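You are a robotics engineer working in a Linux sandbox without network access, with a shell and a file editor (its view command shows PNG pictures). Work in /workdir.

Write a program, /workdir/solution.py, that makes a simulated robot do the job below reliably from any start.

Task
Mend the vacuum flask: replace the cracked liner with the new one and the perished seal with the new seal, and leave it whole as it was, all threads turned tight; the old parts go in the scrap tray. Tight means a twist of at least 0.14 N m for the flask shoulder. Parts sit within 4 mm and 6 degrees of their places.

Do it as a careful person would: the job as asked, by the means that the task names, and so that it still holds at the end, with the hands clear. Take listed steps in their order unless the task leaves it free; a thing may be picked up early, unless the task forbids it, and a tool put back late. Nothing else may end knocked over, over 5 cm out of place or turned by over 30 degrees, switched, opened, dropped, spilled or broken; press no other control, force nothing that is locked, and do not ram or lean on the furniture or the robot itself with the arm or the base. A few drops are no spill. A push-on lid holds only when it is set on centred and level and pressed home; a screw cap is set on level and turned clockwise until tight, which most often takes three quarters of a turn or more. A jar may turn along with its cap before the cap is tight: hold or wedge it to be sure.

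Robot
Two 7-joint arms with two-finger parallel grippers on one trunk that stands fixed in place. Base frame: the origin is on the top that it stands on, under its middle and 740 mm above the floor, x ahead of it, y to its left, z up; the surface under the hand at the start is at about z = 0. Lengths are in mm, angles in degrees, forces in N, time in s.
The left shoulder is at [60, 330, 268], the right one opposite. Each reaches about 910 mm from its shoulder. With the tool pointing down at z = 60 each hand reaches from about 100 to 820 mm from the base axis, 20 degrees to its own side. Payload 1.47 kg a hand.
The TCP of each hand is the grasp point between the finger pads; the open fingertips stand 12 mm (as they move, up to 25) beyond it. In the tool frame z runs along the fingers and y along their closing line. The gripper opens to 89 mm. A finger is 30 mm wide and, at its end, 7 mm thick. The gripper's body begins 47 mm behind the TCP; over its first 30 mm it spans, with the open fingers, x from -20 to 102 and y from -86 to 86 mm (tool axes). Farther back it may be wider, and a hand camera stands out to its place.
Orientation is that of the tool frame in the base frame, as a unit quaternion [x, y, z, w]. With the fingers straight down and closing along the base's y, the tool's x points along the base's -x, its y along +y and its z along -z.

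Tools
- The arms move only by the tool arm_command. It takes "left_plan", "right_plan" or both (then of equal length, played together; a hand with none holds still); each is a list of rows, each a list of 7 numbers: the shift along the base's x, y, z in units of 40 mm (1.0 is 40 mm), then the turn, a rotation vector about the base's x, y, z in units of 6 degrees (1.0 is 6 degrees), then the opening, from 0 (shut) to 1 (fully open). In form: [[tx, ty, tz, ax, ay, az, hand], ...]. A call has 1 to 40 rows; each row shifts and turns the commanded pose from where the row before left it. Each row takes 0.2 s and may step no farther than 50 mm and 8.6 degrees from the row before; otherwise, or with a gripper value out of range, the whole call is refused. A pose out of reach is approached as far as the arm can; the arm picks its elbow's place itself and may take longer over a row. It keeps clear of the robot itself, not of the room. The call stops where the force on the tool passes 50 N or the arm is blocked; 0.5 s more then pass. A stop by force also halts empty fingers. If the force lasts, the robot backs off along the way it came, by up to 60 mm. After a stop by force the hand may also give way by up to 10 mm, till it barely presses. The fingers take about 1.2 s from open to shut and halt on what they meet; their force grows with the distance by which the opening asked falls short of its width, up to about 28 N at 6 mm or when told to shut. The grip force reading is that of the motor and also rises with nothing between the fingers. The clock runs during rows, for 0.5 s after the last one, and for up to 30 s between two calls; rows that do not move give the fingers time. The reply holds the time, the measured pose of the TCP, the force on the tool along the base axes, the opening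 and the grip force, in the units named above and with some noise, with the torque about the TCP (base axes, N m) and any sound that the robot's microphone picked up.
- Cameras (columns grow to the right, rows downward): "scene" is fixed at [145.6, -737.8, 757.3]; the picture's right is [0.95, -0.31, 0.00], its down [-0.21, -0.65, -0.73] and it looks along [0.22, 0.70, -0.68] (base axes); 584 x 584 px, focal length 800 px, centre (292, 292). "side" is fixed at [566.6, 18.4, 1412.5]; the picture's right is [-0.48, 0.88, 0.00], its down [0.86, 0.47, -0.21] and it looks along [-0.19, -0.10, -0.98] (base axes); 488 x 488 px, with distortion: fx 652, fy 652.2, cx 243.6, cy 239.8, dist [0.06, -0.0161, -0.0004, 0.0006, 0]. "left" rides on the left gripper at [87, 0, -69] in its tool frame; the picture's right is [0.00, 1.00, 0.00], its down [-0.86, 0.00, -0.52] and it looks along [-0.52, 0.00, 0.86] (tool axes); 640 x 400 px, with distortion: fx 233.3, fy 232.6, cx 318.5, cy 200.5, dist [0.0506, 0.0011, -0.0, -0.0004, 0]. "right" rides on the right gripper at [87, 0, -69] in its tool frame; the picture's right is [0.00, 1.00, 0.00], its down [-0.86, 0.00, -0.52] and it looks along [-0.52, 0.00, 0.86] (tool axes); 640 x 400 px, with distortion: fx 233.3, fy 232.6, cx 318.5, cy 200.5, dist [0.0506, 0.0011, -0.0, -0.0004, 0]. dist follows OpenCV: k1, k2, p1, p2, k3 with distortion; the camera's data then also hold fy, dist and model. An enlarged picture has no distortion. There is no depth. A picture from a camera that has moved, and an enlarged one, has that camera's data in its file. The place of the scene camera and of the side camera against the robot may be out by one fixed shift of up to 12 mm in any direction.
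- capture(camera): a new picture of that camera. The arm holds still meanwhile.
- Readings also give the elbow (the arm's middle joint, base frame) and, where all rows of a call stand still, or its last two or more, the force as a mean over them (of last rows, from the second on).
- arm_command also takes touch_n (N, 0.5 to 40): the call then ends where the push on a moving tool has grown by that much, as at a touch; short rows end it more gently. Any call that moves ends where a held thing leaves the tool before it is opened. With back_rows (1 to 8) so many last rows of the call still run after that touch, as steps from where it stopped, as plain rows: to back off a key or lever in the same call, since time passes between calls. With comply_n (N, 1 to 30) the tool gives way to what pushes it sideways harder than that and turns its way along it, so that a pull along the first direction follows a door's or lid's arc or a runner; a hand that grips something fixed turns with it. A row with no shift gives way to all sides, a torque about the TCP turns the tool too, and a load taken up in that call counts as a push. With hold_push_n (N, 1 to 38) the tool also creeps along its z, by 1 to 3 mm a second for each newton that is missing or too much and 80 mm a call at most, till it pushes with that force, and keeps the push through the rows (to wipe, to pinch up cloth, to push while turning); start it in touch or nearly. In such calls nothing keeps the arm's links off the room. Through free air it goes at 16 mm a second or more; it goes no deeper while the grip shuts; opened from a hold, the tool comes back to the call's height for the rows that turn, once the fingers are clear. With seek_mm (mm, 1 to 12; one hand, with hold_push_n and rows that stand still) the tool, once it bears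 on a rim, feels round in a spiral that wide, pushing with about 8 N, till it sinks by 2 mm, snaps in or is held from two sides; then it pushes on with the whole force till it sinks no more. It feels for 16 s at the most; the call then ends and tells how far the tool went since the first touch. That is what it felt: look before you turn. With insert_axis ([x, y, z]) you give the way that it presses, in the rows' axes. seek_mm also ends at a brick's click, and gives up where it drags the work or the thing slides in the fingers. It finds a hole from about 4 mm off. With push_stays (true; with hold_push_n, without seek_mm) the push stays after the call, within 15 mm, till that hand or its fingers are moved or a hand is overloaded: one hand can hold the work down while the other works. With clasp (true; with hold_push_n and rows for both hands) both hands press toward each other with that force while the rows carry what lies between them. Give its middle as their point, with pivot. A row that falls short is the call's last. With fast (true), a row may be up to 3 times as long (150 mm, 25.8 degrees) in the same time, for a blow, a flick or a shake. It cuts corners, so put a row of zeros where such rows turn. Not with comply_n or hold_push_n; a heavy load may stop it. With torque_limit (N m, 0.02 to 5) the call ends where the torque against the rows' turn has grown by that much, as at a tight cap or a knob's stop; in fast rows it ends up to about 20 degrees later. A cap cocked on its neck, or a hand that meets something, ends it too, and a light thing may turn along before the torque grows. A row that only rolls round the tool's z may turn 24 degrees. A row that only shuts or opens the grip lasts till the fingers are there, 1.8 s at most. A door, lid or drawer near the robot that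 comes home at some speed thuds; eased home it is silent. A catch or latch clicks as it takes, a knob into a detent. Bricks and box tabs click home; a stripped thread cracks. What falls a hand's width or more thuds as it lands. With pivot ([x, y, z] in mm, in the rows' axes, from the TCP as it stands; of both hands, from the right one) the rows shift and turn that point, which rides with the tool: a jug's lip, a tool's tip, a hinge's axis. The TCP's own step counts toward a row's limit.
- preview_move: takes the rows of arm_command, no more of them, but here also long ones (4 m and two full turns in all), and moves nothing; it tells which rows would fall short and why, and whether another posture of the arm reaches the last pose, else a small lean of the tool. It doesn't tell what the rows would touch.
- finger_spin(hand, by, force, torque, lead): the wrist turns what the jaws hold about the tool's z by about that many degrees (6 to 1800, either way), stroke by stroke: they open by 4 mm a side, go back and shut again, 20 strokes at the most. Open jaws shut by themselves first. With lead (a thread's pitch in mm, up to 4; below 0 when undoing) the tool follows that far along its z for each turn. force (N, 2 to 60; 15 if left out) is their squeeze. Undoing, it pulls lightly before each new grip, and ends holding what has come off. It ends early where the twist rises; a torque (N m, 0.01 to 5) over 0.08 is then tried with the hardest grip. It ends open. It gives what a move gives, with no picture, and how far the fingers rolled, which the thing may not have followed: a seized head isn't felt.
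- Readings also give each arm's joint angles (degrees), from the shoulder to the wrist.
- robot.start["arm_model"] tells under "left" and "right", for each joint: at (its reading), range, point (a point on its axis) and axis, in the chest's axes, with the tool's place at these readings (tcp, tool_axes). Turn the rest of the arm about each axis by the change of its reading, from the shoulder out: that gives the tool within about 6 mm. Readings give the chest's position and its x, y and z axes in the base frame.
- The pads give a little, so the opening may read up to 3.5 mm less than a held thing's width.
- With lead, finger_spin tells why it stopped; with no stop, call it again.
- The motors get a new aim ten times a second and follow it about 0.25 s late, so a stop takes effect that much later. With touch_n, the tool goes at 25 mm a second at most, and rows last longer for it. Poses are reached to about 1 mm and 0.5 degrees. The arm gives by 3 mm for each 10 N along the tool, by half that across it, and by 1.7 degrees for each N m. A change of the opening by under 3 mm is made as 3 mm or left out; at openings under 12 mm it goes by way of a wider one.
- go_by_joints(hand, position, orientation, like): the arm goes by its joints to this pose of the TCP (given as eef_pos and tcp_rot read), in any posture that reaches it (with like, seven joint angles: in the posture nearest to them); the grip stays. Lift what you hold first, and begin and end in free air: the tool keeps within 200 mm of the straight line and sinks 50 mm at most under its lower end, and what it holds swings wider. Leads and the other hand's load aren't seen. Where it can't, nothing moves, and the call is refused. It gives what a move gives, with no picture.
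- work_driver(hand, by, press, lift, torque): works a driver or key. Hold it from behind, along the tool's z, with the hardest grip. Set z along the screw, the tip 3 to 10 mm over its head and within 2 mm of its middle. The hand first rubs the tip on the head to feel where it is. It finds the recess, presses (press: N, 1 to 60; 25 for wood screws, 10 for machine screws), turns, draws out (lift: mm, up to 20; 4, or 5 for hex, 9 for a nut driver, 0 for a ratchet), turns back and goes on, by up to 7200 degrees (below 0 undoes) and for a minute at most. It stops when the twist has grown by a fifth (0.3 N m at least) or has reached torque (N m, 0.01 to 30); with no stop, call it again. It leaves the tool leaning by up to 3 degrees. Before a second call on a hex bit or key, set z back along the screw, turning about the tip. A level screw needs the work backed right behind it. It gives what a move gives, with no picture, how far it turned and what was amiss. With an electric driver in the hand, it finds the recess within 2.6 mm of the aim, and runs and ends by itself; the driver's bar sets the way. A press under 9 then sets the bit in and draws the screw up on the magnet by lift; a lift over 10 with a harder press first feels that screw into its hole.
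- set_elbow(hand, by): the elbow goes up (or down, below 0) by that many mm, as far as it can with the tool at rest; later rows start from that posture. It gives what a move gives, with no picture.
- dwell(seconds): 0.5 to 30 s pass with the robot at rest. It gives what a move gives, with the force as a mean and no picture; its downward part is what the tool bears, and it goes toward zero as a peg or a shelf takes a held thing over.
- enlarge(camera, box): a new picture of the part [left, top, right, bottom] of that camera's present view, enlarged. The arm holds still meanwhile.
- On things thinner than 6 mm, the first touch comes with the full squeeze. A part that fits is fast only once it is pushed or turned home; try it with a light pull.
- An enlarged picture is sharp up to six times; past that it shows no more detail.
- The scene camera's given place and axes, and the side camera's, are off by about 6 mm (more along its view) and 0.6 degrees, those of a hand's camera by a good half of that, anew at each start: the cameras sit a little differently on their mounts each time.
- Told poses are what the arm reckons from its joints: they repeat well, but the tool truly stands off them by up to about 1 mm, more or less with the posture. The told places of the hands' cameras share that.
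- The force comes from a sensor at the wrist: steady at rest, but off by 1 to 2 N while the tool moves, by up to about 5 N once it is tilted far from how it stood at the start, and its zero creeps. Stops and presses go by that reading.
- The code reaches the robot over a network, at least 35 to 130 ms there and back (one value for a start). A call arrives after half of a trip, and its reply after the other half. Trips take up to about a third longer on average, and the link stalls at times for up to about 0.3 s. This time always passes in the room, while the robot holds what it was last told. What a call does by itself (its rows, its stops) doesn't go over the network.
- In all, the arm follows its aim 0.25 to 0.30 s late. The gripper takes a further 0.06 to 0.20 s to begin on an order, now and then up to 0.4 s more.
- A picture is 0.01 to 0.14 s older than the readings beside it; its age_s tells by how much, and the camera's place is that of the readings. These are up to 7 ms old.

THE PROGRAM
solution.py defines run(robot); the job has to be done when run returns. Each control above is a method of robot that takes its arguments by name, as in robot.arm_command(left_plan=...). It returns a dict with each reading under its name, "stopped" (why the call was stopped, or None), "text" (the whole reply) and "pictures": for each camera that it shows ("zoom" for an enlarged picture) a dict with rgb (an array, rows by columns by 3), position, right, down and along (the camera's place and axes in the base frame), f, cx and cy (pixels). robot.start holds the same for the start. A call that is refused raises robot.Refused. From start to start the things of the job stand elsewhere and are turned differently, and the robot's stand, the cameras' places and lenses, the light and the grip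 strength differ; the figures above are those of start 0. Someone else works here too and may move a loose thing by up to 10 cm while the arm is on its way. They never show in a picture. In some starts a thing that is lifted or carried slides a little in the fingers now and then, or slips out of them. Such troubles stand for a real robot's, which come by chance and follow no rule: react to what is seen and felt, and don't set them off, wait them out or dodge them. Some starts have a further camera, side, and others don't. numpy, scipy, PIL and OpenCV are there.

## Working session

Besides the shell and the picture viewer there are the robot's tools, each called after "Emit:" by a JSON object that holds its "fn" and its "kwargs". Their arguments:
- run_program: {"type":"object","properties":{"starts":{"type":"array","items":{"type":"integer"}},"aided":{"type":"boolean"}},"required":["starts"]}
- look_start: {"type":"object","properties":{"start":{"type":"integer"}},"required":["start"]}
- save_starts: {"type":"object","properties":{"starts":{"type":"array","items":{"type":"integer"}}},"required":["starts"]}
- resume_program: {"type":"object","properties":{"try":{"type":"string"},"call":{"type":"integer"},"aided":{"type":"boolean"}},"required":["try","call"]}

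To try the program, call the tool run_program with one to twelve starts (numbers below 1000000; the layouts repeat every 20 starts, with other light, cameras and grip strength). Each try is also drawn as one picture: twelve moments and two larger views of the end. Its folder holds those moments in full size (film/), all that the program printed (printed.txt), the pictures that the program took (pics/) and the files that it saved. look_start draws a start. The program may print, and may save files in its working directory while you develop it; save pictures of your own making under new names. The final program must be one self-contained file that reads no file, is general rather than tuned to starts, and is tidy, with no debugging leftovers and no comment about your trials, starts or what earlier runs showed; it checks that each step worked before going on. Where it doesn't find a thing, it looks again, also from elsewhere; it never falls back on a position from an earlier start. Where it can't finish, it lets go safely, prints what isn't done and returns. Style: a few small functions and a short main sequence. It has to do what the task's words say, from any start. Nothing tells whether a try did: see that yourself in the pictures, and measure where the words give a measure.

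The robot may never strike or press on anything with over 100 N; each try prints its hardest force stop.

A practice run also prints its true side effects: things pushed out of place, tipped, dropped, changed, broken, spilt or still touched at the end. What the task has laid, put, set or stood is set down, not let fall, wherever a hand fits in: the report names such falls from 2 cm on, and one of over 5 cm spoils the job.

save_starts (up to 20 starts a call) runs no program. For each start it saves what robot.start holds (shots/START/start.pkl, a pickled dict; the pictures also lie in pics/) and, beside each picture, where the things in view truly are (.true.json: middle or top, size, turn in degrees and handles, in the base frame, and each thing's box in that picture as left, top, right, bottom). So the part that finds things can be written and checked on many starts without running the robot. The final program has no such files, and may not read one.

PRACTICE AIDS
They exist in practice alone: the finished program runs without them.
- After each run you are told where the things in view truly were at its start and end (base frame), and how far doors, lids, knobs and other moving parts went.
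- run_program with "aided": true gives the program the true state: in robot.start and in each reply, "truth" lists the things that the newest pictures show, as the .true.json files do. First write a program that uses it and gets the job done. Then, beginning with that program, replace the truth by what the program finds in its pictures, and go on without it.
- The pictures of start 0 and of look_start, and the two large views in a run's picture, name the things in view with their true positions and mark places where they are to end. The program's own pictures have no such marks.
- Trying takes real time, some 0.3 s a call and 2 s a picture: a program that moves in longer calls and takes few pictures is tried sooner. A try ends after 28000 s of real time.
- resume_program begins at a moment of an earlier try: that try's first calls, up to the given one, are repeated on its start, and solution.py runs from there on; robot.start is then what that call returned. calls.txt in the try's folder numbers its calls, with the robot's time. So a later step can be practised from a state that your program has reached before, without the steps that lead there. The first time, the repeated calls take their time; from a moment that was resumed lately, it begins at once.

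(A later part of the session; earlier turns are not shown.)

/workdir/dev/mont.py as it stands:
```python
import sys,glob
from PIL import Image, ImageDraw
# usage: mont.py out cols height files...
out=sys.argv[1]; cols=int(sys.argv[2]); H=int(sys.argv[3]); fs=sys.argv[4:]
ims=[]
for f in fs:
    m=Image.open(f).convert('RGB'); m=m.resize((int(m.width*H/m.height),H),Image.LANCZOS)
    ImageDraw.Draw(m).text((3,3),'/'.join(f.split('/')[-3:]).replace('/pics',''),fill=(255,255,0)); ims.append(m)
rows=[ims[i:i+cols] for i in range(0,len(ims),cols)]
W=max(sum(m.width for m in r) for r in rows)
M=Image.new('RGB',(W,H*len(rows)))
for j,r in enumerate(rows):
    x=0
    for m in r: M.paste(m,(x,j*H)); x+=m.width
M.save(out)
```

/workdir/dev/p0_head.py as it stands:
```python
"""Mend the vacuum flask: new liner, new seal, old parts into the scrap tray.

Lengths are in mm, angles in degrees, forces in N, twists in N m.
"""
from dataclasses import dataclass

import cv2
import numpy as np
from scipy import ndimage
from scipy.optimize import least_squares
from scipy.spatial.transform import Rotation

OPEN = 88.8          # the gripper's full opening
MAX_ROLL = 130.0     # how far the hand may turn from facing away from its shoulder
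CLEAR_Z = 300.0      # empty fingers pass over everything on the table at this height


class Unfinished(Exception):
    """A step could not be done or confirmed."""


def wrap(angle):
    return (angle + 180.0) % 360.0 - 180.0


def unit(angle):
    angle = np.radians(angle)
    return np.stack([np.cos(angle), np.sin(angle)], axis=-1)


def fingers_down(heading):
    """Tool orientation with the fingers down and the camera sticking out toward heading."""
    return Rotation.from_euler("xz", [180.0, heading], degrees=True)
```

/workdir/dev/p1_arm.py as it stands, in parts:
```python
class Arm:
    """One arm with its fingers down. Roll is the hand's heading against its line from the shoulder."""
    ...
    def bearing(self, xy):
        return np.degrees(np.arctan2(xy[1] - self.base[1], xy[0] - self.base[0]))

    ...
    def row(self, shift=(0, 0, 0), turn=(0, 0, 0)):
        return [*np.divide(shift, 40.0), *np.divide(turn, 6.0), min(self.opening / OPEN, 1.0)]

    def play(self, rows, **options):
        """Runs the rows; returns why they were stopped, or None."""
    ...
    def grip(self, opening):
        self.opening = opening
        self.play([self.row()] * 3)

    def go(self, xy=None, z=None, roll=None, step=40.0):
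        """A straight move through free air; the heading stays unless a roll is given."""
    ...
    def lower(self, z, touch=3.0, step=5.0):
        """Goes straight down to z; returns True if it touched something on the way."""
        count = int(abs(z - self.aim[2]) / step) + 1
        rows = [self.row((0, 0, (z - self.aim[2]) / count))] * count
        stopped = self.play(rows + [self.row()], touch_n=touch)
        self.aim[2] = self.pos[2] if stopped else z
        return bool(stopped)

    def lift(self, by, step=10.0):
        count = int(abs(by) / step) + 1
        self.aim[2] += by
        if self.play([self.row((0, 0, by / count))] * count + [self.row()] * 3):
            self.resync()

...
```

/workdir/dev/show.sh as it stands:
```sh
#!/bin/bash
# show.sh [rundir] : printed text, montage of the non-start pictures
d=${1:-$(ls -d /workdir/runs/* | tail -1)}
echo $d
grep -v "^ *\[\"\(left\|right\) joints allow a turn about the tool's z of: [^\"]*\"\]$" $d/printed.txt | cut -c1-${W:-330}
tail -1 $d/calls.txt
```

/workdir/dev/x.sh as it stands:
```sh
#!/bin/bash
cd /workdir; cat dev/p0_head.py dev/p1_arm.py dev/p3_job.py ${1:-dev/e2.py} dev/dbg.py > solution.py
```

```bash
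cd /workdir; W=200 dev/show.sh | grep -v "capture\|enlarge" | tail -n +14 | sed 's/ j=\[[^]]*\]//'
```

```text
STEP screw_on
   3  262.6 r 7  p=[233.0, -61.0, 195.2] h=17 F=[0.2, 0.1, 0.2] M=[-0.02, 0.02, 0.01] w=88.8 g=0.1
   6  264.1 r 3  p=[232.5, -60.7, 237.8] h=17 F=[0.0, 0.2, 0.0] M=[-0.04, -0.01, 0.0] w=88.8 g=0.1
   7  265.9 r 6  p=[382.2, -146.0, 237.8] h=30 F=[0.1, 0.1, 0.1] M=[-0.02, 0.01, 0.0] w=88.8 g=0.1
   8  267.4 r 4  p=[381.8, -146.0, 172.5] h=30 F=[-0.1, 0.0, 0.0] M=[-0.01, -0.01, 0.02] w=88.8 g=0.0
  11  268.6 r 2  p=[381.5, -145.7, 144.9] h=30 F=[0.0, 0.3, 0.2] M=[-0.04, -0.01, 0.01] w=70.8 g=0.2
  12  272.5 r 16 {'touch_n': 3.0} p=[381.5, -146.0, 74.5] h=30 F=[0.1, 0.1, 0.2] M=[-0.03, 0.0, 0.02] w=70.8 g=0.0
  13  274.5 r 3  p=[381.7, -145.9, 74.8] h=30 F=[0.06, 0.17, 0.33] M=[-0.02, 0.04, 0.01] w=51.2 g=21.6
  14  276.6 r 7  p=[382.5, -145.7, 89.9] h=30 F=[-0.1, 0.3, -0.67] M=[-0.04, -0.01, 0.01] w=51.2 g=21.5
      T pouring ring [382.0, -146.0, 104.0] yaw 126.0 tilt 0 [94.0, 114.0]
      T cork stopper [382.0, -146.0, 100.0] yaw 127.0 tilt 0 [71.0, 129.0]
      T flask shoulder [383.0, -145.0, 58.0] yaw 127.0 tilt 0 [15.0, 102.0]
   HOLD flask shoulder off=[ 0.8 -0.4 -0.1] tilt=0 w=51.2 g=21.5 F=-0.67
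  17  279.0 r 8  p=[382.3, -146.0, 288.0] h=30 F=[0.3, 0.2, -0.5] M=[-0.02, 0.04, 0.01] w=51.2 g=21.3
  18  283.7 r 20  p=[233.6, -59.9, 287.7] h=-173 F=[0.3, 0.1, -0.6] M=[-0.02, 0.03, 0.02] w=51.2 g=22.1
  19  284.7 r 2  p=[233.6, -60.0, 284.7] h=-173 F=[0.3, 0.4, -0.4] M=[-0.07, 0.04, 0.02] w=51.2 g=21.5
      T pouring ring [233.0, -60.0, 298.0] yaw -76.0 tilt 0 [288.0, 309.0]
      T cork stopper [233.0, -60.0, 294.0] yaw -75.0 tilt 0 [265.0, 324.0]
      T flask shoulder [233.0, -60.0, 253.0] yaw -76.0 tilt 0 [210.0, 297.0]
   HOLD flask shoulder off=[ 0.6  0.1 -0.3] tilt=0 w=51.2 g=21.5 F=-0.4
  22  289.0 r 17 {'touch_n': 2.5} p=[233.5, -60.6, 209.4] h=-173 F=[0.3, 0.3, -1.0] M=[-0.06, 0.01, 0.0] w=51.2 g=21.7
  23  290.2 r 10 {'touch_n': 2.5} p=[233.8, -60.7, 208.1] h=-173 F=[-0.1, 0.4, -0.4] M=[-0.06, -0.02, 0.0] w=51.2 g=21.5 STOP stopped in row 3 (right hand): the fo
   seat flask shoulder over by 4.1 F -0.4
  24  296.5 r 26 {'hold_push_n': 16, 'torque_limit': 0.08} p=[235.2, -56.2, 199.3] h=-73 F=[0.1, 3.6, 14.4] M=[-0.13, 0.24, 0.02] w=50.8 g=21.1
   SCREW 260.0 [235.2 -56.2 199.3] 0.02 None
  25  298.8 r 8 {'hold_push_n': 1} p=[233.9, -59.7, 199.3] h=-73 F=[0.52, 1.98, 2.26] M=[-0.01, -0.16, 0.04] w=50.8 g=20.9
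      T flask body [242.0, -85.0, 68.0] yaw -73.0 tilt 0 [0.0, 136.0]
      T new liner [236.0, -61.0, 103.0] yaw -79.0 tilt 0 [10.0, 196.0]
      T new seal [235.0, -61.0, 192.0] yaw 10.0 tilt 0 [186.0, 198.0]
      T pouring ring [234.0, -61.0, 216.0] yaw 27.0 tilt 0 [205.0, 226.0]
      T cork stopper [235.0, -62.0, 212.0] yaw 37.0 tilt 0 [182.0, 241.0]
      T flask shoulder [234.0, -61.0, 170.0] yaw 27.0 tilt 0 [127.0, 214.0]
  27  300.5 r 3  p=[233.9, -59.6, 199.3] h=-73 F=[-0.17, 0.44, -0.17] M=[-0.03, -0.05, 0.01] w=63.2 g=0.0
  28  301.6 r 2  p=[233.9, -59.6, 199.3] h=-73 F=[-0.22, 0.27, -0.17] M=[-0.05, -0.02, 0.0] w=63.2 g=0.0
  29  304.9 r 13  p=[233.6, -60.0, 199.6] h=-173 F=[-0.2, 0.4, 0.2] M=[-0.05, -0.04, 0.01] w=63.2 g=0.1
  30  306.7 r 3  p=[233.6, -59.9, 199.6] h=-173 F=[-0.13, 0.38, 0.38] M=[-0.04, -0.05, 0.01] w=51.7 g=21.3
  31  312.5 r 26 {'hold_push_n': 16, 'torque_limit': 0.08} p=[234.2, -58.8, 195.6] h=-73 F=[-2.4, -1.2, 14.8] M=[-0.2, 0.2, 0.03] w=51.7 g=21.2
   SCREW 520.0 [234.2 -58.8 195.6] 0.03 None
  32  314.8 r 8 {'hold_push_n': 1} p=[233.9, -60.1, 195.7] h=-73 F=[0.12, 0.68, 2.62] M=[0.06, -0.04, 0.03] w=51.7 g=21.2
      T pouring ring [234.0, -60.0, 213.0] yaw 127.0 tilt 0 [203.0, 223.0]
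      T cork stopper [235.0, -61.0, 209.0] yaw 145.0 tilt 0 [180.0, 238.0]
      T flask shoulder [234.0, -60.0, 168.0] yaw 127.0 tilt 0 [125.0, 211.0]
  34  316.3 r 3  p=[233.8, -60.2, 195.4] h=-73 F=[-0.12, 0.17, 0.04] M=[-0.03, -0.02, 0.02] w=62.8 g=0.1
  35  317.4 r 2  p=[233.8, -60.2, 195.4] h=-73 F=[-0.13, 0.2, -0.02] M=[-0.04, -0.03, 0.02] w=62.8 g=0.0
  36  320.6 r 13  p=[233.2, -60.3, 194.9] h=-173 F=[0.3, 0.4, 0.1] M=[-0.05, 0.03, -0.01] w=62.8 g=0.2
  37  322.5 r 3  p=[233.5, -60.2, 195.7] h=-173 F=[0.26, 0.21, 0.41] M=[-0.02, 0.03, 0.0] w=51.2 g=21.7
  38  327.9 r 26 {'hold_push_n': 16, 'torque_limit': 0.08} p=[235.1, -58.1, 193.8] h=-12 F=[-0.1, -0.5, 1.0] M=[-0.02, 0.02, 0.05] w=50.8 g=20.9 STOP stopped in row 23
   SCREW 719.2790305819676 [235.1 -58.1 193.8] 0.05 stopped in row 23 (right hand): the torque grew by the amount asked; the commanded pose is now the measured one
      T flask body [244.0, -81.0, 68.0] yaw -67.0 tilt 0 [0.0, 135.0]
      T new liner [236.0, -58.0, 103.0] yaw -74.0 tilt 0 [10.0, 195.0]
      T new seal [235.0, -58.0, 192.0] yaw 16.0 tilt 0 [186.0, 198.0]
      T pouring ring [234.0, -58.0, 211.0] yaw -71.0 tilt 0 [201.0, 221.0]
      T cork stopper [236.0, -59.0, 207.0] yaw -45.0 tilt 0 [178.0, 236.0]
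      T flask shoulder [234.0, -58.0, 166.0] yaw -71.0 tilt 0 [123.0, 210.0]
  40  330.1 r 7 {'hold_push_n': 28} p=[235.5, -55.0, 193.9] h=-15 F=[-7.2, -4.3, 27.8] M=[-0.42, 0.29, 0.1] w=50.8 g=21.4
  41  331.3 r 3  p=[235.6, -54.8, 193.9] h=-15 F=[-6.88, -3.69, 27.28] M=[-0.43, 0.28, 0.0] w=50.8 g=21.0
   TIGHT -72.6329632262991 0.0 27.28
  42  333.4 r 7 {'hold_push_n': 28} p=[236.4, -53.9, 193.5] h=-18 F=[-6.1, -1.7, 28.2] M=[-0.47, 0.42, 0.19] w=50.8 g=21.2
  43  334.6 r 3  p=[236.6, -53.8, 193.5] h=-18 F=[-5.71, -1.53, 28.16] M=[-0.47, 0.44, 0.08] w=50.8 g=21.1
   TIGHT -75.35101148719413 0.08 28.16
  44  336.7 r 7 {'hold_push_n': 28} p=[236.8, -53.6, 193.5] h=-21 F=[-3.0, -2.6, 28.0] M=[-0.45, 0.3, 0.26] w=50.8 g=21.0
  45  337.9 r 3  p=[236.8, -53.6, 193.5] h=-21 F=[-3.14, -2.6, 28.31] M=[-0.49, 0.45, 0.19] w=50.8 g=21.2
   TIGHT -78.12779694279743 0.19 28.31
  46  340.0 r 7 {'hold_push_n': 28} p=[236.9, -53.5, 193.5] h=-24 F=[-2.3, -2.1, 26.1] M=[-0.51, 0.39, 0.21] w=50.8 g=20.9
  47  341.2 r 3  p=[236.9, -53.5, 193.5] h=-24 F=[-2.44, -1.67, 26.16] M=[-0.46, 0.43, 0.18] w=50.8 g=21.0
   TIGHT -81.04319272398287 0.18 26.16
  48  343.3 r 7 {'hold_push_n': 28} p=[237.2, -53.5, 193.8] h=-26 F=[-1.7, -1.3, 26.0] M=[-0.44, 0.39, 0.34] w=50.8 g=21.1
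  49  344.5 r 3  p=[237.3, -53.5, 193.8] h=-27 F=[-1.89, -1.12, 26.13] M=[-0.5, 0.37, 0.25] w=50.8 g=21.2
   TIGHT -84.04158811969754 0.25 26.13
  50  346.8 r 8 {'hold_push_n': 1} p=[235.1, -57.5, 193.9] h=-27 F=[0.73, 1.42, 3.77] M=[0.1, 0.0, 0.01] w=50.8 g=21.2
      T flask body [242.0, -81.0, 68.0] yaw -74.0 tilt 0 [0.0, 135.0]
      T new liner [237.0, -58.0, 103.0] yaw -81.0 tilt 0 [10.0, 195.0]
      T new seal [236.0, -58.0, 192.0] yaw 9.0 tilt 0 [186.0, 198.0]
      T pouring ring [235.0, -58.0, 211.0] yaw -86.0 tilt 0 [201.0, 222.0]
      T cork stopper [236.0, -58.0, 207.0] yaw -60.0 tilt 0 [178.0, 237.0]
      T flask shoulder [235.0, -57.0, 166.0] yaw -86.0 tilt 0 [123.0, 210.0]
  52  348.6 r 3  p=[235.1, -57.6, 193.6] h=-27 F=[0.28, 0.17, 0.05] M=[0.02, 0.01, 0.0] w=67.2 g=0.0
  53  350.8 r 8  p=[235.0, -57.9, 295.9] h=-27 F=[-0.1, 0.2, -0.1] M=[-0.03, -0.02, 0.01] w=67.2 g=0.0
STEP put_cover_on
  56  354.1 r 12  p=[235.8, -56.6, 295.6] h=57 F=[0.1, 0.1, 0.4] M=[-0.03, 0.02, 0.01] w=67.2 g=0.1
  59  356.1 r 6  p=[149.4, 76.3, 275.3] h=77 F=[0.2, 0.2, 0.3] M=[-0.04, 0.01, 0.01] w=88.8 g=0.0
  60  358.0 r 6  p=[150.6, 75.8, 131.5] h=77 F=[0.0, 0.1, 0.1] M=[-0.02, -0.01, 0.01] w=88.8 g=0.0
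  63  359.3 r 2  p=[150.0, 75.5, 103.1] h=77 F=[0.1, 0.0, 0.1] M=[-0.02, 0.01, 0.01] w=78.8 g=0.0
  64  362.5 r 13 {'touch_n': 3.0} p=[150.0, 75.9, 46.2] h=77 F=[0.0, -0.1, 0.2] M=[0.01, -0.01, 0.01] w=78.8 g=0.0
  65  364.6 r 3  p=[150.0, 75.9, 46.5] h=77 F=[0.02, -0.15, 0.27] M=[0.02, 0.01, 0.01] w=57.5 g=21.6
  66  366.6 r 7  p=[150.0, 75.6, 61.7] h=77 F=[-0.15, 0.09, -0.25] M=[-0.02, -0.03, 0.02] w=57.5 g=22.1
      T flask cover [150.0, 75.0, 51.0] yaw -136.0 tilt 0 [15.0, 87.0]
   HOLD flask cover off=[-0.6  0.1 -0.3] tilt=0 w=57.5 g=22.1 F=-0.25
  69  369.3 r 9  p=[150.7, 75.1, 297.6] h=77 F=[-0.1, 0.1, -0.3] M=[-0.02, -0.03, 0.01] w=57.5 g=21.2
  70  371.1 r 6  p=[234.9, -56.5, 297.2] h=57 F=[0.0, 0.3, -0.5] M=[-0.05, 0.0, 0.01] w=57.5 g=21.5
  71  372.2 r 2  p=[235.0, -56.0, 294.3] h=57 F=[0.0, 0.2, -0.3] M=[-0.04, 0.0, 0.01] w=57.5 g=21.0
      T flask cover [234.0, -56.0, 284.0] yaw -156.0 tilt 0 [248.0, 320.0]
   HOLD flask cover off=[-0.5 -0.8 -0.7] tilt=0 w=57.5 g=21.0 F=-0.3
  74  376.3 r 16 {'touch_n': 2.5} p=[235.3, -56.4, 223.9] h=57 F=[0.1, 0.1, 0.0] M=[-0.02, 0.01, 0.0] w=57.5 g=21.9
  75  378.0 r 10 {'touch_n': 2.5} p=[235.3, -56.3, 217.3] h=57 F=[0.2, 0.3, 0.5] M=[-0.06, 0.02, 0.01] w=57.5 g=21.6 STOP stopped in row 5 (right hand): the force on th
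   seat flask cover over by -0.7 F 0.5
  76  379.7 r 3  p=[235.3, -56.3, 217.3] h=57 F=[0.08, 0.26, 0.19] M=[-0.05, 0.01, 0.01] w=74.8 g=0.0
  77  381.6 r 6  p=[235.3, -55.9, 303.1] h=57 F=[0.0, 0.2, -0.2] M=[-0.04, 0.0, 0.01] w=74.8 g=0.0
      T flask cover [235.0, -57.0, 207.0] yaw -156.0 tilt 0 [171.0, 243.0]
STEP finish
  80  383.3 r 4  p=[234.9, -56.8, 399.6] h=57 F=[-0.1, 0.1, 0.0] M=[-0.02, -0.01, 0.01] w=74.8 g=0.1
FINAL {'flask body': ([242.0, -81.0, 68.0], -74.0, 0), 'new liner': ([237.0, -57.0, 103.0], -81.0, 0), 'new seal': ([236.0, -57.0, 192.0], 9.0, 0), 'pouring ring': ([235.0, -57.0, 211.0], -86.0, 0), '
REAL 173
```

```bash
cd /workdir; python3 - <<'EOF'
import pickle,glob,os
L=pickle.load(open('runs/021_start1/log.pkl','rb'))
fs=sorted(f for f in glob.glob('runs/021_start1/pics/*.png') if not os.path.basename(f).startswith('000'))
print(len(L),len(fs))
for l,f in zip(L,fs): print(os.path.basename(f),l['tag'],l['pos'], l['pic']['f'] if 'f' in l['pic'] else '', end=' | ')
print(L[0]['pic'], L[5]['pic'])
EOF
python3 dev/mont.py v/m.png 3 300 $(ls runs/021_start1/pics/*.png | grep -v /000 | head -12)
```

```text
76 76
004_right.png survey [300.3, -249.5, 450.2] 233.3 | 006_right.png survey [329.8, -250.3, 449.8] 233.3 | 009_right.png survey [330.1, 50.8, 449.6] 233.3 | 011_right.png survey [420.3, 50.2, 449.9] 233.3 | 015_right.png cal:flask cover [231.6, -64.5, 302.7] 233.3 | 016_zoom.png cal:flask cover [231.6, -64.5, 302.7] 702.2 | 020_right.png cal:flask cover [203.9, -106.0, 392.9] 233.3 | 021_zoom.png cal:flask cover [203.9, -106.0, 392.9] 946.0 | 023_right.png cal:flask cover [231.3, -64.5, 303.1] 233.3 | 024_zoom.png cal:flask cover [231.3, -64.5, 303.1] 702.2 | 027_right.png look:flask cover [231.0, -64.6, 303.6] 233.3 | 028_zoom.png look:flask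 cover [231.0, -64.6, 303.6] 707.7 | 034_right.png held:flask cover [231.2, -64.8, 232.6] 233.3 | 035_zoom.png held:flask cover [231.2, -64.8, 232.6] 382.7 | 040_right.png held:flask cover [150.0, 74.5, 58.3] 233.3 | 041_zoom.png held:flask cover [150.0, 74.5, 58.3] 381.1 | 047_right.png put:flask cover [149.9, 74.8, 132.1] 233.3 | 048_zoom.png put:flask cover [149.9, 74.8, 132.1] 702.2 | 052_right.png look:flask shoulder [230.7, -65.0, 295.3] 233.3 | 053_zoom.png look:flask shoulder [230.7, -65.0, 295.3] 702.2 | 062_right.png peek [233.9, -61.0, 193.8] 233.3 | 066_right.png peek [231.4, -64.4, 196.0] 233.3 | 076_right.png peek [231.1, -65.2, 199.3] 233.3 | 085_right.png peek [233.0, -62.0, 202.6] 233.3 | 087_right.png held:flask shoulder [233.1, -62.1, 210.3] 233.3 | 088_zoom.png held:flask shoulder [233.1, -62.1, 210.3] 330.1 | 095_right.png held:flask shoulder [381.7, -145.7, 87.0] 233.3 | 096_zoom.png held:flask shoulder [381.7, -145.7, 87.0] 328.9 | 102_right.png put:flask shoulder [382.1, -146.3, 173.5] 233.3 | 103_zoom.png put:flask shoulder [382.1, -146.3, 173.5] 702.2 | 106_right.png look:perished seal [232.7, -61.5, 258.5] 233.3 | 107_zoom.png look:perished seal [232.7, -61.5, 258.5] 702.2 | 116_right.png peek [234.8, -58.2, 222.7] 233.3 | 117_right.png held:perished seal [234.8, -58.2, 222.7] 233.3 | 118_zoom.png held:perished seal [234.8, -58.2, 222.7] 447.5 | 123_right.png held:perished seal [429.6, 238.5, 49.4] 233.3 | 124_zoom.png held:perished seal [429.6, 238.5, 49.4] 447.5 | 125_right.png peek [429.6, 238.5, 49.4] 233.3 | 129_right.png put:perished seal [429.0, 238.3, 76.4] 233.3 | 130_zoom.png put:perished seal [429.0, 238.3, 76.4] 713.3 | 134_right.png look:cracked liner [234.5, -58.7, 254.6] 233.3 | 135_zoom.png look:cracked liner [234.5, -58.7, 254.6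] 707.7 | 140_right.png held:cracked liner [234.7, -58.5, 204.0] 233.3 | 141_zoom.png held:cracked liner [234.7, -58.5, 204.0] 458.5 | 146_right.png held:cracked liner [334.4, 241.2, 225.4] 233.3 | 147_zoom.png held:cracked liner [334.4, 241.2, 225.4] 460.8 | 153_right.png put:cracked liner [334.7, 241.3, 249.2] 233.3 | 154_zoom.png put:cracked liner [334.7, 241.3, 249.2] 707.7 | 157_right.png look:flask body [235.2, -58.7, 194.8] 233.3 | 158_zoom.png look:flask body [235.2, -58.7, 194.8] 492.6 | 161_right.png look:new liner [429.1, -295.2, 248.6] 233.3 | 162_zoom.png look:new liner [429.1, -295.2, 248.6] 702.2 | 168_right.png held:new liner [429.1, -294.5, 197.8] 233.3 | 169_zoom.png held:new liner [429.1, -294.5, 197.8] 458.5 | 175_right.png held:new liner [234.2, -58.7, 325.6] 233.3 | 176_zoom.png held:new liner [234.2, -58.7, 325.6] 458.5 | 182_right.png put:new liner [234.3, -58.9, 255.2] 233.3 | 183_zoom.png put:new liner [234.3, -58.9, 255.2] 707.3 | 185_right.png look:new liner [236.4, -55.0, 254.9] 233.3 | 186_zoom.png look:new liner [236.4, -55.0, 254.9] 713.3 | 189_right.png look:new seal [451.8, -7.1, 72.0] 233.3 | 190_zoom.png look:new seal [451.8, -7.1, 72.0] 702.2 | 195_right.png peek [452.1, -6.7, 25.2] 233.3 | 197_right.png peek [452.0, -6.7, 40.1] 233.3 | 200_right.png look:new seal [452.0, -6.6, 72.8] 233.3 | 201_zoom.png look:new seal [452.0, -6.6, 72.8] 702.2 | 205_right.png peek [453.1, -3.1, 25.4] 233.3 | 208_right.png peek [453.7, -3.3, 40.3] 233.3 | 211_right.png look:new seal [453.0, -2.8, 72.6] 233.3 | 212_zoom.png look:new seal [453.0, -2.8, 72.6] 707.7 | 216_right.png peek [455.0, 1.2, 25.2] 233.3 | 218_right.png peek [455.2, 1.5, 40.2] 233.3 | 221_right.png look:new seal [455.1, 1.2, 72.7] 233.3 | 222_zoom.png look:new seal [455.1, 1.2, 72.7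] 712.8 | 227_right.png peek [457.9, 5.2, 25.2] 233.3 | 229_right.png peek [457.9, 5.2, 40.4] 233.3 | {'position': array([ 381.8, -221.5,  518.9]), 'right': array([ 0.3174, -0.9483, -0.0011]), 'down': array([-0.8107, -0.2719,  0.5186]), 'along': array([-0.492 , -0.1637, -0.855 ]), 'f': 233.3, 'cx': 318.5, 'cy': 200.5, 'fy': 232.6, 'dist': array([ 0.0506,  0.0011, -0.    , -0.0004,  0.    ]), 'model': 'radial', 'age_s': 0.042} {'position': array([ 256.6, -146.4,  372. ]), 'right': array([-0.9553, -0.2957,  0.0045]), 'down': array([-0.2511,  0.8191,  0.5158]), 'along': array([-0.1562,  0.4916, -0.8567]), 'f': 702.2, 'cx': 321.2, 'cy': 169.9, 'age_s': 0.054}
```

View /workdir/v/m.png

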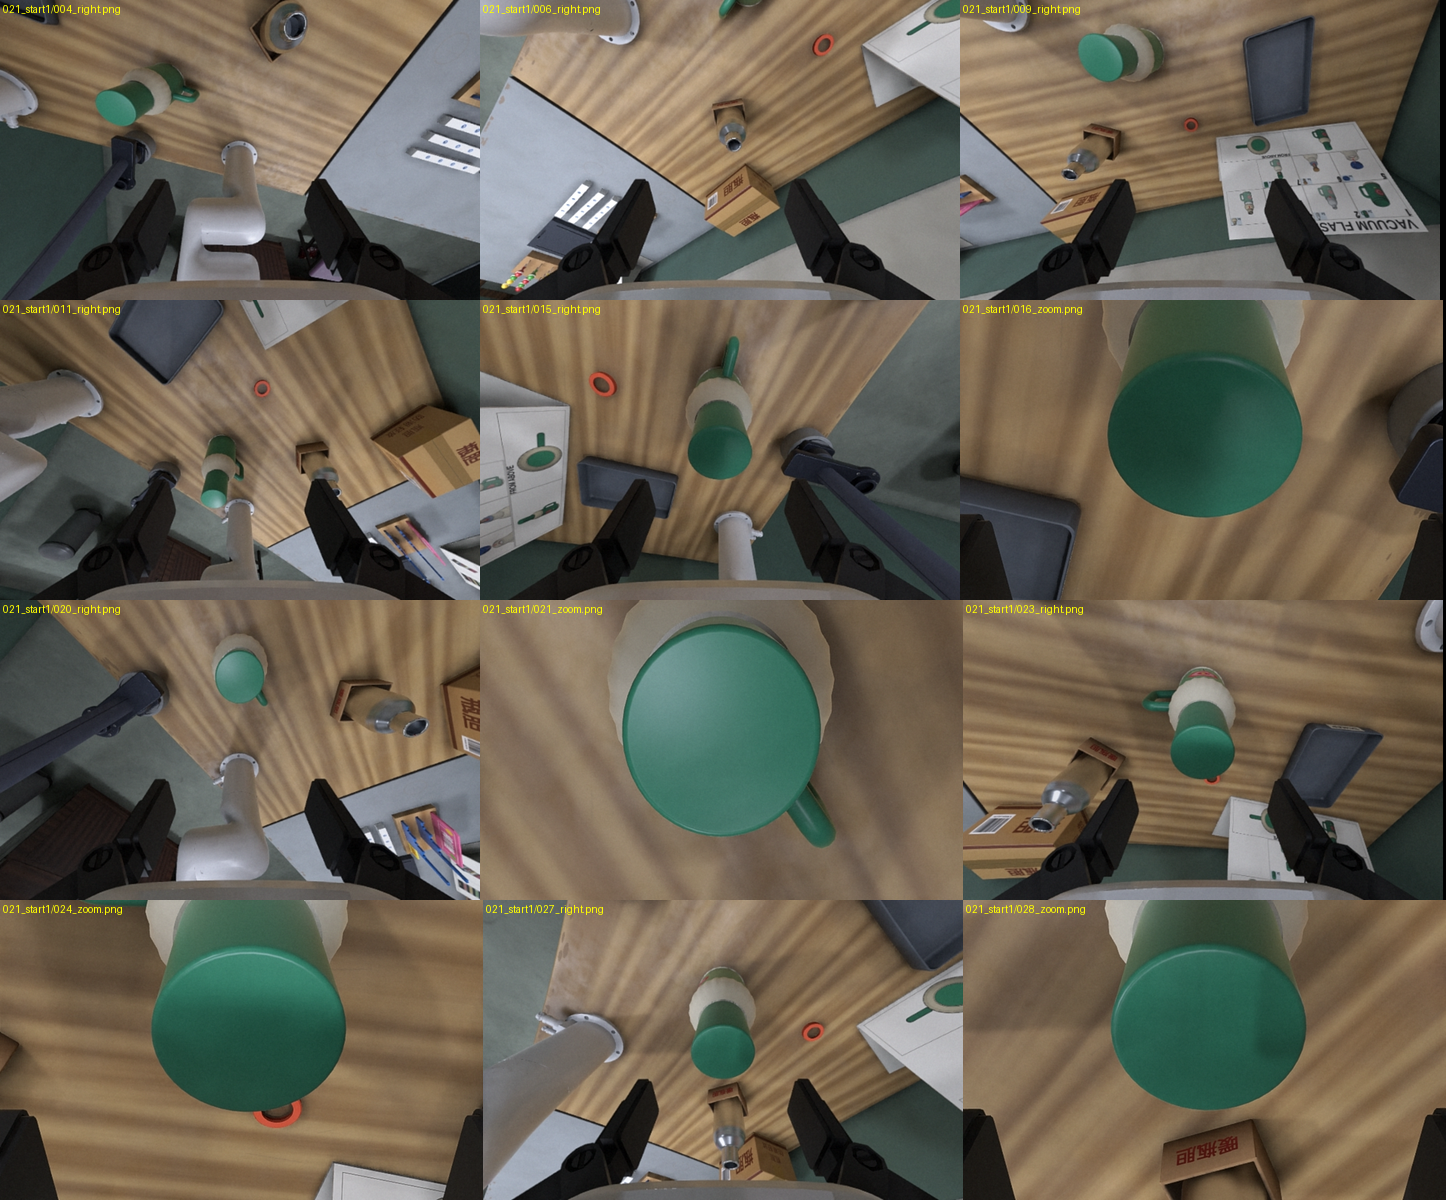

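```bash
cd /workdir; d=runs/021_start1/pics; python3 dev/mont.py v/m.png 4 225 $(for n in 035 048 053 088 103 107 118 130 135 141 154 158 162 169 176 183 190 ; do echo $d/${n}_zoom.png; done) $d/189_right.png $d/161_right.png $d/129_right.png
```

```text
(no output)
```

View /workdir/v/m.png

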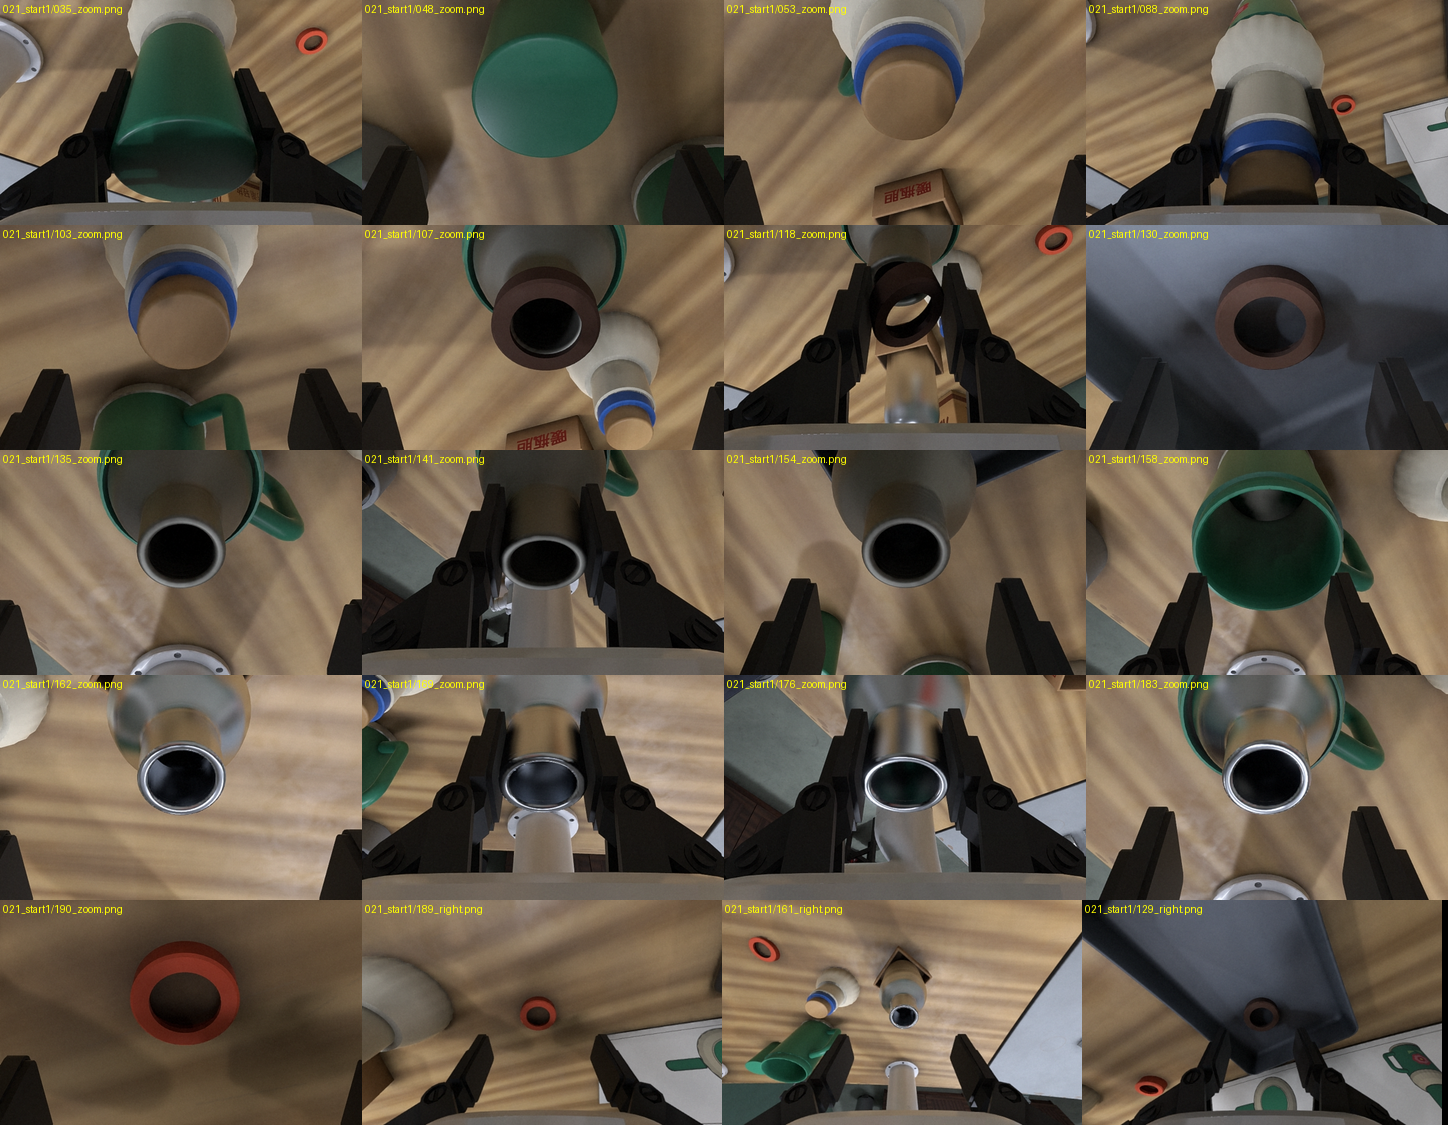

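```bash
cd /workdir; cat > dev/e2.py <<'EOF'
def tr(arm,*names):
    arm.robot.capture(camera=arm.side)
    print('   >>',arm.pos,arm.width,arm.squeeze,[(n,arm.robot.T[n]['centre'],arm.robot.T[n]['foot_top_z'],arm.robot.T[n]['tilt']) for n in names if n in arm.robot.now])
def nudge(arm,xy):
    for _ in range(5):
        e=xy-arm.pos[:2]
        if np.linalg.norm(e)<0.25: break
        arm.aim[:2]+=0.7*e
        arm.play([arm.row((*(0.7*e),0))]+[arm.row()]*2)
        print('      nudge',arm.pos)
def run(robot):
    arm=Arm(robot,'right'); arm.opening=0
    n='new seal'
    L=np.array([235.3,-61.6])
    h=arm.bearing(L)+arm.roll
    for dx,dy in ((1.0,0),(-1.0,0),(0,1.0),(0,-1.0),(1.5,0),(-1.5,0),(0,1.5),(0,-1.5)):
        print('TRIAL',dx,dy)
        G=L+dx*unit(h)+dy*unit(h+90)
        arm.go(G,225); nudge(arm,G)
        arm.lower(210,touch=1.5,step=2)
        tr(arm,n,'new liner')
        arm.grip(41.5); tr(arm,n)
        print('touch',arm.lower(209,touch=1.0,step=2)); tr(arm,n)
        arm.grip(60)
        tr(arm,n,'new liner')
        t=robot.T[n]
        if t['foot_top_z'][0]>188 or t['tilt']>1:
            print('NOT SEATED'); return
        arm.go(L)
        arm.lower(210.5)
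        arm.grip(41.7); arm.lift(4,step=2); arm.lift(16,step=5); tr(arm,n)
        arm.grip(0); tr(arm,n,'new liner')
        if robot.T[n]['foot_top_z'][0]<195: return
EOF
dev/x.sh
```

```text
(no output)
```

Emit:
{"fn": "resume_program", "kwargs": {"try": "024_start1", "call": 168, "aided": true}}

```text
start 1: the program ran to its end; ended at 272 s after 18 calls; force stops 0; side effects: none; picture: runs/027_start1/film.png
truly, at the start (base frame, mm): flask body middle [233.0, -90.0, 68.0], turned -86.0 degrees; new liner middle [427.0, -298.0, 96.0], turned -123.0 degrees; new seal middle [451.0, -11.0, 6.0], turned 118.0 degrees; flask cover middle [231.0, -65.0, 207.0], turned -86.0 degrees; flask shoulder middle [231.0, -65.0, 166.0], turned -86.0 degrees; scrap tray top [383.0, 250.0, 4.0], turned 90.0 degrees; liner carton middle [427.0, -298.0, 25.0], turned -123.0 degrees
truly, at the end (base frame, mm): flask body middle [244.0, -84.0, 68.0], turned -64.0 degrees; new liner middle [235.0, -62.0, 103.0], turned -71.0 degrees; new seal middle [235.0, -62.0, 192.0], turned 12.0 degrees; pouring ring middle [382.0, -146.0, 88.0], turned 126.0 degrees; cork stopper middle [381.0, -146.0, 84.0], turned 127.0 degrees; flask cover middle [150.0, 75.0, 36.0], turned -136.0 degrees; flask shoulder middle [382.0, -146.0, 43.0], turned 126.0 degrees; cracked liner middle [334.0, 238.0, 97.0], turned -57.0 degrees; perished seal middle [431.0, 237.0, 10.0], turned -48.0 degrees; scrap tray top [383.0, 250.0, 4.0], turned 90.0 degrees; liner carton middle [427.0, -298.0, 25.0], turned -123.0 degrees; scrap tray middle [383.0, 250.0, 18.0], turned -90.0 degrees
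tilt 7 [188.0, 206.0]
   >> [236.5 -60.6 221.2] 41.6 1.5 [('new seal', [236.0, -61.0, 197.0], [188.0, 206.0], 7)]
   7  259.2 r 8 {'touch_n': 1.0} p=[236.5, -60.6, 220.8] h=57 F=[-0.1, 0.3, -0.6] M=[-0.06, 0.0, 0.0] w=41.6 g=1.6 j=[57, -29, 0, 145, 0, 64, 0] STOP stopped in row 2 (right hand): the force on the tool changed by as much as was asked; the commanded pose now l
touch True
   8 r capture 
   >> [236.5 -60.6 220.8] 41.6 1.6 [('new seal', [235.0, -62.0, 197.0], [187.0, 206.0], 8)]
   9  261.1 r 3  p=[236.5, -60.6, 220.8] h=57 F=[0.07, 0.37, -0.11] M=[-0.08, 0.02, 0.01] w=60.5 g=0.1 j=[57, -29, 0, 145, 0, 64, 0]
  10 r capture 
      T new seal [235.0, -62.0, 192.0] yaw 13.0 tilt 0 [186.0, 198.0]
   >> [236.5 -60.6 220.8] 60.5 0.1 [('new seal', [235.0, -62.0, 192.0], [186.0, 198.0], 0), ('new liner', [235.0, -62.0, 103.0], [10.0, 195.0], 0)]
  11  262.3 r 2  p=[235.5, -61.7, 220.8] h=57 F=[0.2, 0.4, 0.0] M=[-0.06, 0.04, 0.01] w=60.5 g=0.1 j=[57, -29, 0, 145, 0, 64, 0]
  12  263.8 r 4 {'touch_n': 3.0} p=[235.6, -61.5, 210.7] h=57 F=[0.3, 0.1, 0.1] M=[-0.02, 0.02, 0.02] w=60.5 g=0.0 j=[57, -28, 0, 146, 0, 62, 0]
  13  265.4 r 3  p=[235.6, -61.5, 210.7] h=57 F=[0.22, 0.11, 0.01] M=[-0.03, 0.02, 0.01] w=42.4 g=1.5 j=[57, -28, 0, 146, 0, 62, 0]
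  14  267.2 r 6  p=[235.6, -61.5, 215.1] h=57 F=[-0.2, 0.12, 0.07] M=[-0.02, -0.03, 0.0] w=42.8 g=1.5 j=[57, -29, 0, 146, 0, 63, 0]
  15  269.3 r 7  p=[235.4, -61.2, 230.9] h=57 F=[-0.11, 0.27, 0.0] M=[-0.05, -0.02, 0.0] w=41.6 g=0.0 j=[57, -30, 0, 144, 0, 66, 0]
  16 r capture 
   >> [235.4 -61.2 230.9] 41.6 0.0 [('new seal', [235.0, -62.0, 192.0], [186.0, 198.0], 0)]
  17  271.5 r 3  p=[235.4, -61.2, 230.8] h=57 F=[-0.08, 0.31, -0.06] M=[-0.07, -0.02, 0.0] w=0.0 g=17.8 j=[57, -30, 0, 144, 0, 66, 0]
  18 r capture 
   >> [235.4 -61.2 230.8] 0.0 17.8 [('new seal', [235.0, -62.0, 192.0], [186.0, 198.0], 0), ('new liner', [235.0, -62.0, 103.0], [10.0, 195.0], 0)]
FINAL {'flask body': ([244.0, -84.0, 68.0], -64.0, 0), 'new liner': ([235.0, -62.0, 103.0], -71.0, 0), 'new seal': ([235.0, -62.0, 192.0], 12.0, 0), 'pouring ring': ([382.0, -146.0, 88.0], 126.0, 0), 'cork stopper': ([381.0, -146.0, 84.0], 127.0, 0), 'flask cover': ([150.0, 75.0, 36.0], -136.0, 0), 'flask shoulder': ([382.0, -146.0, 43.0], 126.0, 0), 'cracked liner': ([334.0, 238.0, 97.0], -57.0, 0), 'perished seal': ([431.0, 237.0, 10.0], -48.0, 0), 'liner carton': ([427.0, -298.0, 25.0], -123.0, 0), 'scrap tray': ([383.0, 250.0, 18.0], -90.0, 0)}
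REAL 15
```

```bash
cd /workdir; W=200 dev/show.sh | grep  ">>\|TRIAL\|NOT\|^touch\|nudge"
```

```text
TRIAL 1.0 0
      nudge [235.6 -60.8 225.2]
   >> [236.5 -60.7 221.2] 20.4 22.5 [('new seal', [236.0, -61.0, 201.0], [195.0, 207.0], 0), ('new liner', [235.0, -62.0, 103.0], [10.0, 195.0], 0)]
   >> [236.5 -60.6 221.2] 41.6 1.5 [('new seal', [236.0, -61.0, 197.0], [188.0, 206.0], 7)]
touch True
   >> [236.5 -60.6 220.8] 41.6 1.6 [('new seal', [235.0, -62.0, 197.0], [187.0, 206.0], 8)]
   >> [236.5 -60.6 220.8] 60.5 0.1 [('new seal', [235.0, -62.0, 192.0], [186.0, 198.0], 0), ('new liner', [235.0, -62.0, 103.0], [10.0, 195.0], 0)]
   >> [235.4 -61.2 230.9] 41.6 0.0 [('new seal', [235.0, -62.0, 192.0], [186.0, 198.0], 0)]
   >> [235.4 -61.2 230.8] 0.0 17.8 [('new seal', [235.0, -62.0, 192.0], [186.0, 198.0], 0), ('new liner', [235.0, -62.0, 103.0], [10.0, 195.0], 0)]
```

```bash
cd /workdir; cat > dev/e2.py <<'EOF'
def tr(arm,*names):
    arm.robot.capture(camera=arm.side)
    print('   >>',arm.pos,arm.width,arm.squeeze,arm.push,[(n,arm.robot.T[n]['centre'],arm.robot.T[n]['foot_top_z'],arm.robot.T[n]['tilt']) for n in names if n in arm.robot.now])
def run(robot):
    arm=Arm(robot,'right'); arm.opening=64
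    n='new seal'
    L=np.array([235.3,-61.6])
    tr(arm,n,'new liner')
    d=unit(14.)
    arm.go(z=250)
    arm.go(L+2*d,250,14-57.)
    arm.lower(221.5)
    tr(arm,n,'new liner')
    arm.grip(0)
    tr(arm,n,'new liner')
    robot.enlarge(camera='right',box=[192,140,448,300])
    arm.lift(20,step=4)
    tr(arm,n,'new liner')
    robot.enlarge(camera='right',box=[192,140,448,300])
    arm.go(z=260); arm.go(np.array([451.,-11.]),260,0); arm.go(z=60)
    arm.lower(24,touch=2,step=3)
    tr(arm,n)
    arm.grip(64)
    tr(arm,n)
EOF
dev/x.sh
```

```text
(no output)
```

Emit:
{"fn": "resume_program", "kwargs": {"try": "025_start1", "call": 175, "aided": true}}

```text
start 1: the program ran to its end; ended at 280 s after 18 calls; force stops 0; side effects: none; picture: runs/028_start1/film.png
truly, at the start (base frame, mm): flask body middle [233.0, -90.0, 68.0], turned -86.0 degrees; new liner middle [427.0, -298.0, 96.0], turned -123.0 degrees; new seal middle [451.0, -11.0, 6.0], turned 118.0 degrees; flask cover middle [231.0, -65.0, 207.0], turned -86.0 degrees; flask shoulder middle [231.0, -65.0, 166.0], turned -86.0 degrees; scrap tray top [383.0, 250.0, 4.0], turned 90.0 degrees; liner carton middle [427.0, -298.0, 25.0], turned -123.0 degrees
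truly, at the end (base frame, mm): flask body middle [247.0, -90.0, 68.0], turned -74.0 degrees; new liner middle [241.0, -64.0, 103.0], turned -89.0 degrees; new seal middle [245.0, -67.0, 196.0], turned -5.0 degrees; pouring ring middle [382.0, -146.0, 88.0], turned 126.0 degrees; cork stopper middle [381.0, -146.0, 84.0], turned 127.0 degrees; flask cover middle [150.0, 75.0, 36.0], turned -136.0 degrees; flask shoulder middle [382.0, -146.0, 43.0], turned 126.0 degrees; cracked liner middle [334.0, 238.0, 97.0], turned -57.0 degrees; perished seal middle [431.0, 237.0, 10.0], turned -48.0 degrees; scrap tray top [383.0, 250.0, 4.0], turned 90.0 degrees; scrap tray middle [383.0, 250.0, 18.0], turned -90.0 degrees; liner carton middle [427.0, -298.0, 25.0], turned -123.0 degrees; flask leaflet middle [642.0, 250.0, 133.0], turned -98.0 degrees
> [237.  -60.9 222.3] 42.4 21.0 0.83 [('new seal', [239.0, -61.0, 196.0], [177.0, 215.0], 29), ('new liner', [235.0, -61.0, 103.0], [10.0, 195.0], 0)]
   8 r enlarge 
   9  268.6 r 9  p=[236.8, -60.4, 234.5] h=14 F=[-0.2, 0.5, 1.5] M=[0.05, 0.01, 0.0] w=2.3 g=2.2 j=[47, -30, 8, 143, 4, 66, 39] STOP stopped in row 4 (right hand): the held thing left the tool; the commanded pose is now the measured one
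  10 r capture 
      T flask body [247.0, -90.0, 68.0] yaw -74.0 tilt 0 [0.0, 135.0]
      T new liner [241.0, -64.0, 103.0] yaw -89.0 tilt 1 [10.0, 196.0]
      T new seal [244.0, -66.0, 196.0] yaw -5.0 tilt 25 [177.0, 214.0]
   >> [236.8 -60.4 234.5] 2.3 2.2 1.5 [('new seal', [244.0, -66.0, 196.0], [177.0, 214.0], 25), ('new liner', [241.0, -64.0, 103.0], [10.0, 196.0], 1)]
  11 r enlarge 
  12  270.1 r 3  p=[236.8, -60.7, 260.2] h=14 F=[-0.3, 0.4, 0.1] M=[-0.07, -0.05, 0.01] w=0.0 g=17.0 j=[47, -31, 8, 140, 4, 71, 39]
  13  272.1 r 7  p=[450.8, -11.9, 259.1] h=39 F=[0.0, 0.2, 0.1] M=[-0.04, -0.01, 0.0] w=0.0 g=17.1 j=[41, 6, -2, 105, 0, 70, 0]
  14  274.2 r 7  p=[451.5, -12.0, 59.8] h=39 F=[-0.1, -0.1, 0.3] M=[0.02, -0.03, 0.0] w=0.0 g=16.5 j=[42, 21, -3, 120, 2, 39, -1]
  15  277.8 r 14 {'touch_n': 2} p=[451.0, -11.1, 24.3] h=39 F=[0.2, 0.5, 0.9] M=[-0.04, -0.04, 0.02] w=0.0 g=17.5 j=[42, 25, -2, 121, 2, 34, -1] STOP stopped in row 14 (right hand): the force on the tool changed by as much as was asked; the commanded pose now 
  16 r capture 
      T flask leaflet [642.0, 250.0, 133.0] yaw -98.0 tilt 0 [0.0, 265.0]
   >> [451.  -11.1  24.3] 0.0 17.5 0.9 [('new seal', [245.0, -67.0, 196.0], [177.0, 214.0], 25)]
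  17  280.1 r 3  p=[450.5, -11.6, 24.1] h=39 F=[-0.06, 0.5, 0.75] M=[-0.05, 0.03, 0.01] w=64.5 g=0.0 j=[42, 25, -2, 121, 2, 34, -2]
  18 r capture 
   >> [450.5 -11.6  24.1] 64.5 0.0 0.75 [('new seal', [245.0, -67.0, 196.0], [177.0, 214.0], 25)]
FINAL {'flask body': ([247.0, -90.0, 68.0], -74.0, 0), 'new liner': ([241.0, -64.0, 103.0], -89.0, 0), 'new seal': ([245.0, -67.0, 196.0], -5.0, 25), 'pouring ring': ([382.0, -146.0, 88.0], 126.0, 0), 'cork stopper': ([381.0, -146.0, 84.0], 127.0, 0), 'flask cover': ([150.0, 75.0, 36.0], -136.0, 0), 'flask shoulder': ([382.0, -146.0, 43.0], 126.0, 0), 'cracked liner': ([334.0, 238.0, 97.0], -57.0, 0), 'perished seal': ([431.0, 237.0, 10.0], -48.0, 0), 'liner carton': ([427.0, -298.0, 25.0], -123.0, 0), 'scrap tray': ([383.0, 250.0, 18.0], -90.0, 0), 'flask leaflet': ([642.0, 250.0, 133.0], -98.0, 0)}
REAL 14
```

```bash
cd /workdir; W=200 dev/show.sh | grep  ">>\|TRIAL\|NOT\|^touch\|nudge"
```

```text
   >> [236.5 -59.7 221. ] 64.0 0.1 0.2 [('new seal', [239.0, -61.0, 195.0], [178.0, 212.0], 28), ('new liner', [235.0, -62.0, 103.0], [10.0, 195.0], 0)]
   >> [237.  -61.  221.2] 64.0 0.1 0.0 [('new seal', [239.0, -61.0, 195.0], [178.0, 212.0], 28), ('new liner', [235.0, -62.0, 103.0], [10.0, 195.0], 0)]
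   >> [237.  -60.9 222.3] 42.4 21.0 0.83 [('new seal', [239.0, -61.0, 196.0], [177.0, 215.0], 29), ('new liner', [235.0, -61.0, 103.0], [10.0, 195.0], 0)]
   >> [236.8 -60.4 234.5] 2.3 2.2 1.5 [('new seal', [244.0, -66.0, 196.0], [177.0, 214.0], 25), ('new liner', [241.0, -64.0, 103.0], [10.0, 196.0], 1)]
   >> [451.  -11.1  24.3] 0.0 17.5 0.9 [('new seal', [245.0, -67.0, 196.0], [177.0, 214.0], 25)]
   >> [450.5 -11.6  24.1] 64.5 0.0 0.75 [('new seal', [245.0, -67.0, 196.0], [177.0, 214.0], 25)]
```

```bash
cd /workdir; cat > dev/e2.py <<'EOF'
def tr(arm,*names):
    arm.robot.capture(camera=arm.side)
    print('   >>',arm.pos,arm.width,arm.squeeze,arm.push,[(n,arm.robot.T[n]['centre'],arm.robot.T[n]['foot_top_z'],arm.robot.T[n]['tilt']) for n in names if n in arm.robot.now])
def run(robot):
    arm=Arm(robot,'right'); arm.opening=64
    n='new seal'
    L=np.array([235.3,-61.6])
    tr(arm,n,'new liner')
    d=unit(14.)
    arm.go(z=250)
    arm.go(L+4*d,250,14-57.)
    arm.lower(200)
    tr(arm,n,'new liner')
    arm.grip(41.7)
    tr(arm,n,'new liner')
    arm.go(L+2*d,204,step=1)
    tr(arm,n,'new liner')
    arm.go(L,206,step=1)
    tr(arm,n,'new liner')
    arm.go(L,200,step=1)
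    tr(arm,n,'new liner')
    arm.grip(64)
    tr(arm,n,'new liner')
EOF
dev/x.sh
```

```text
(no output)
```

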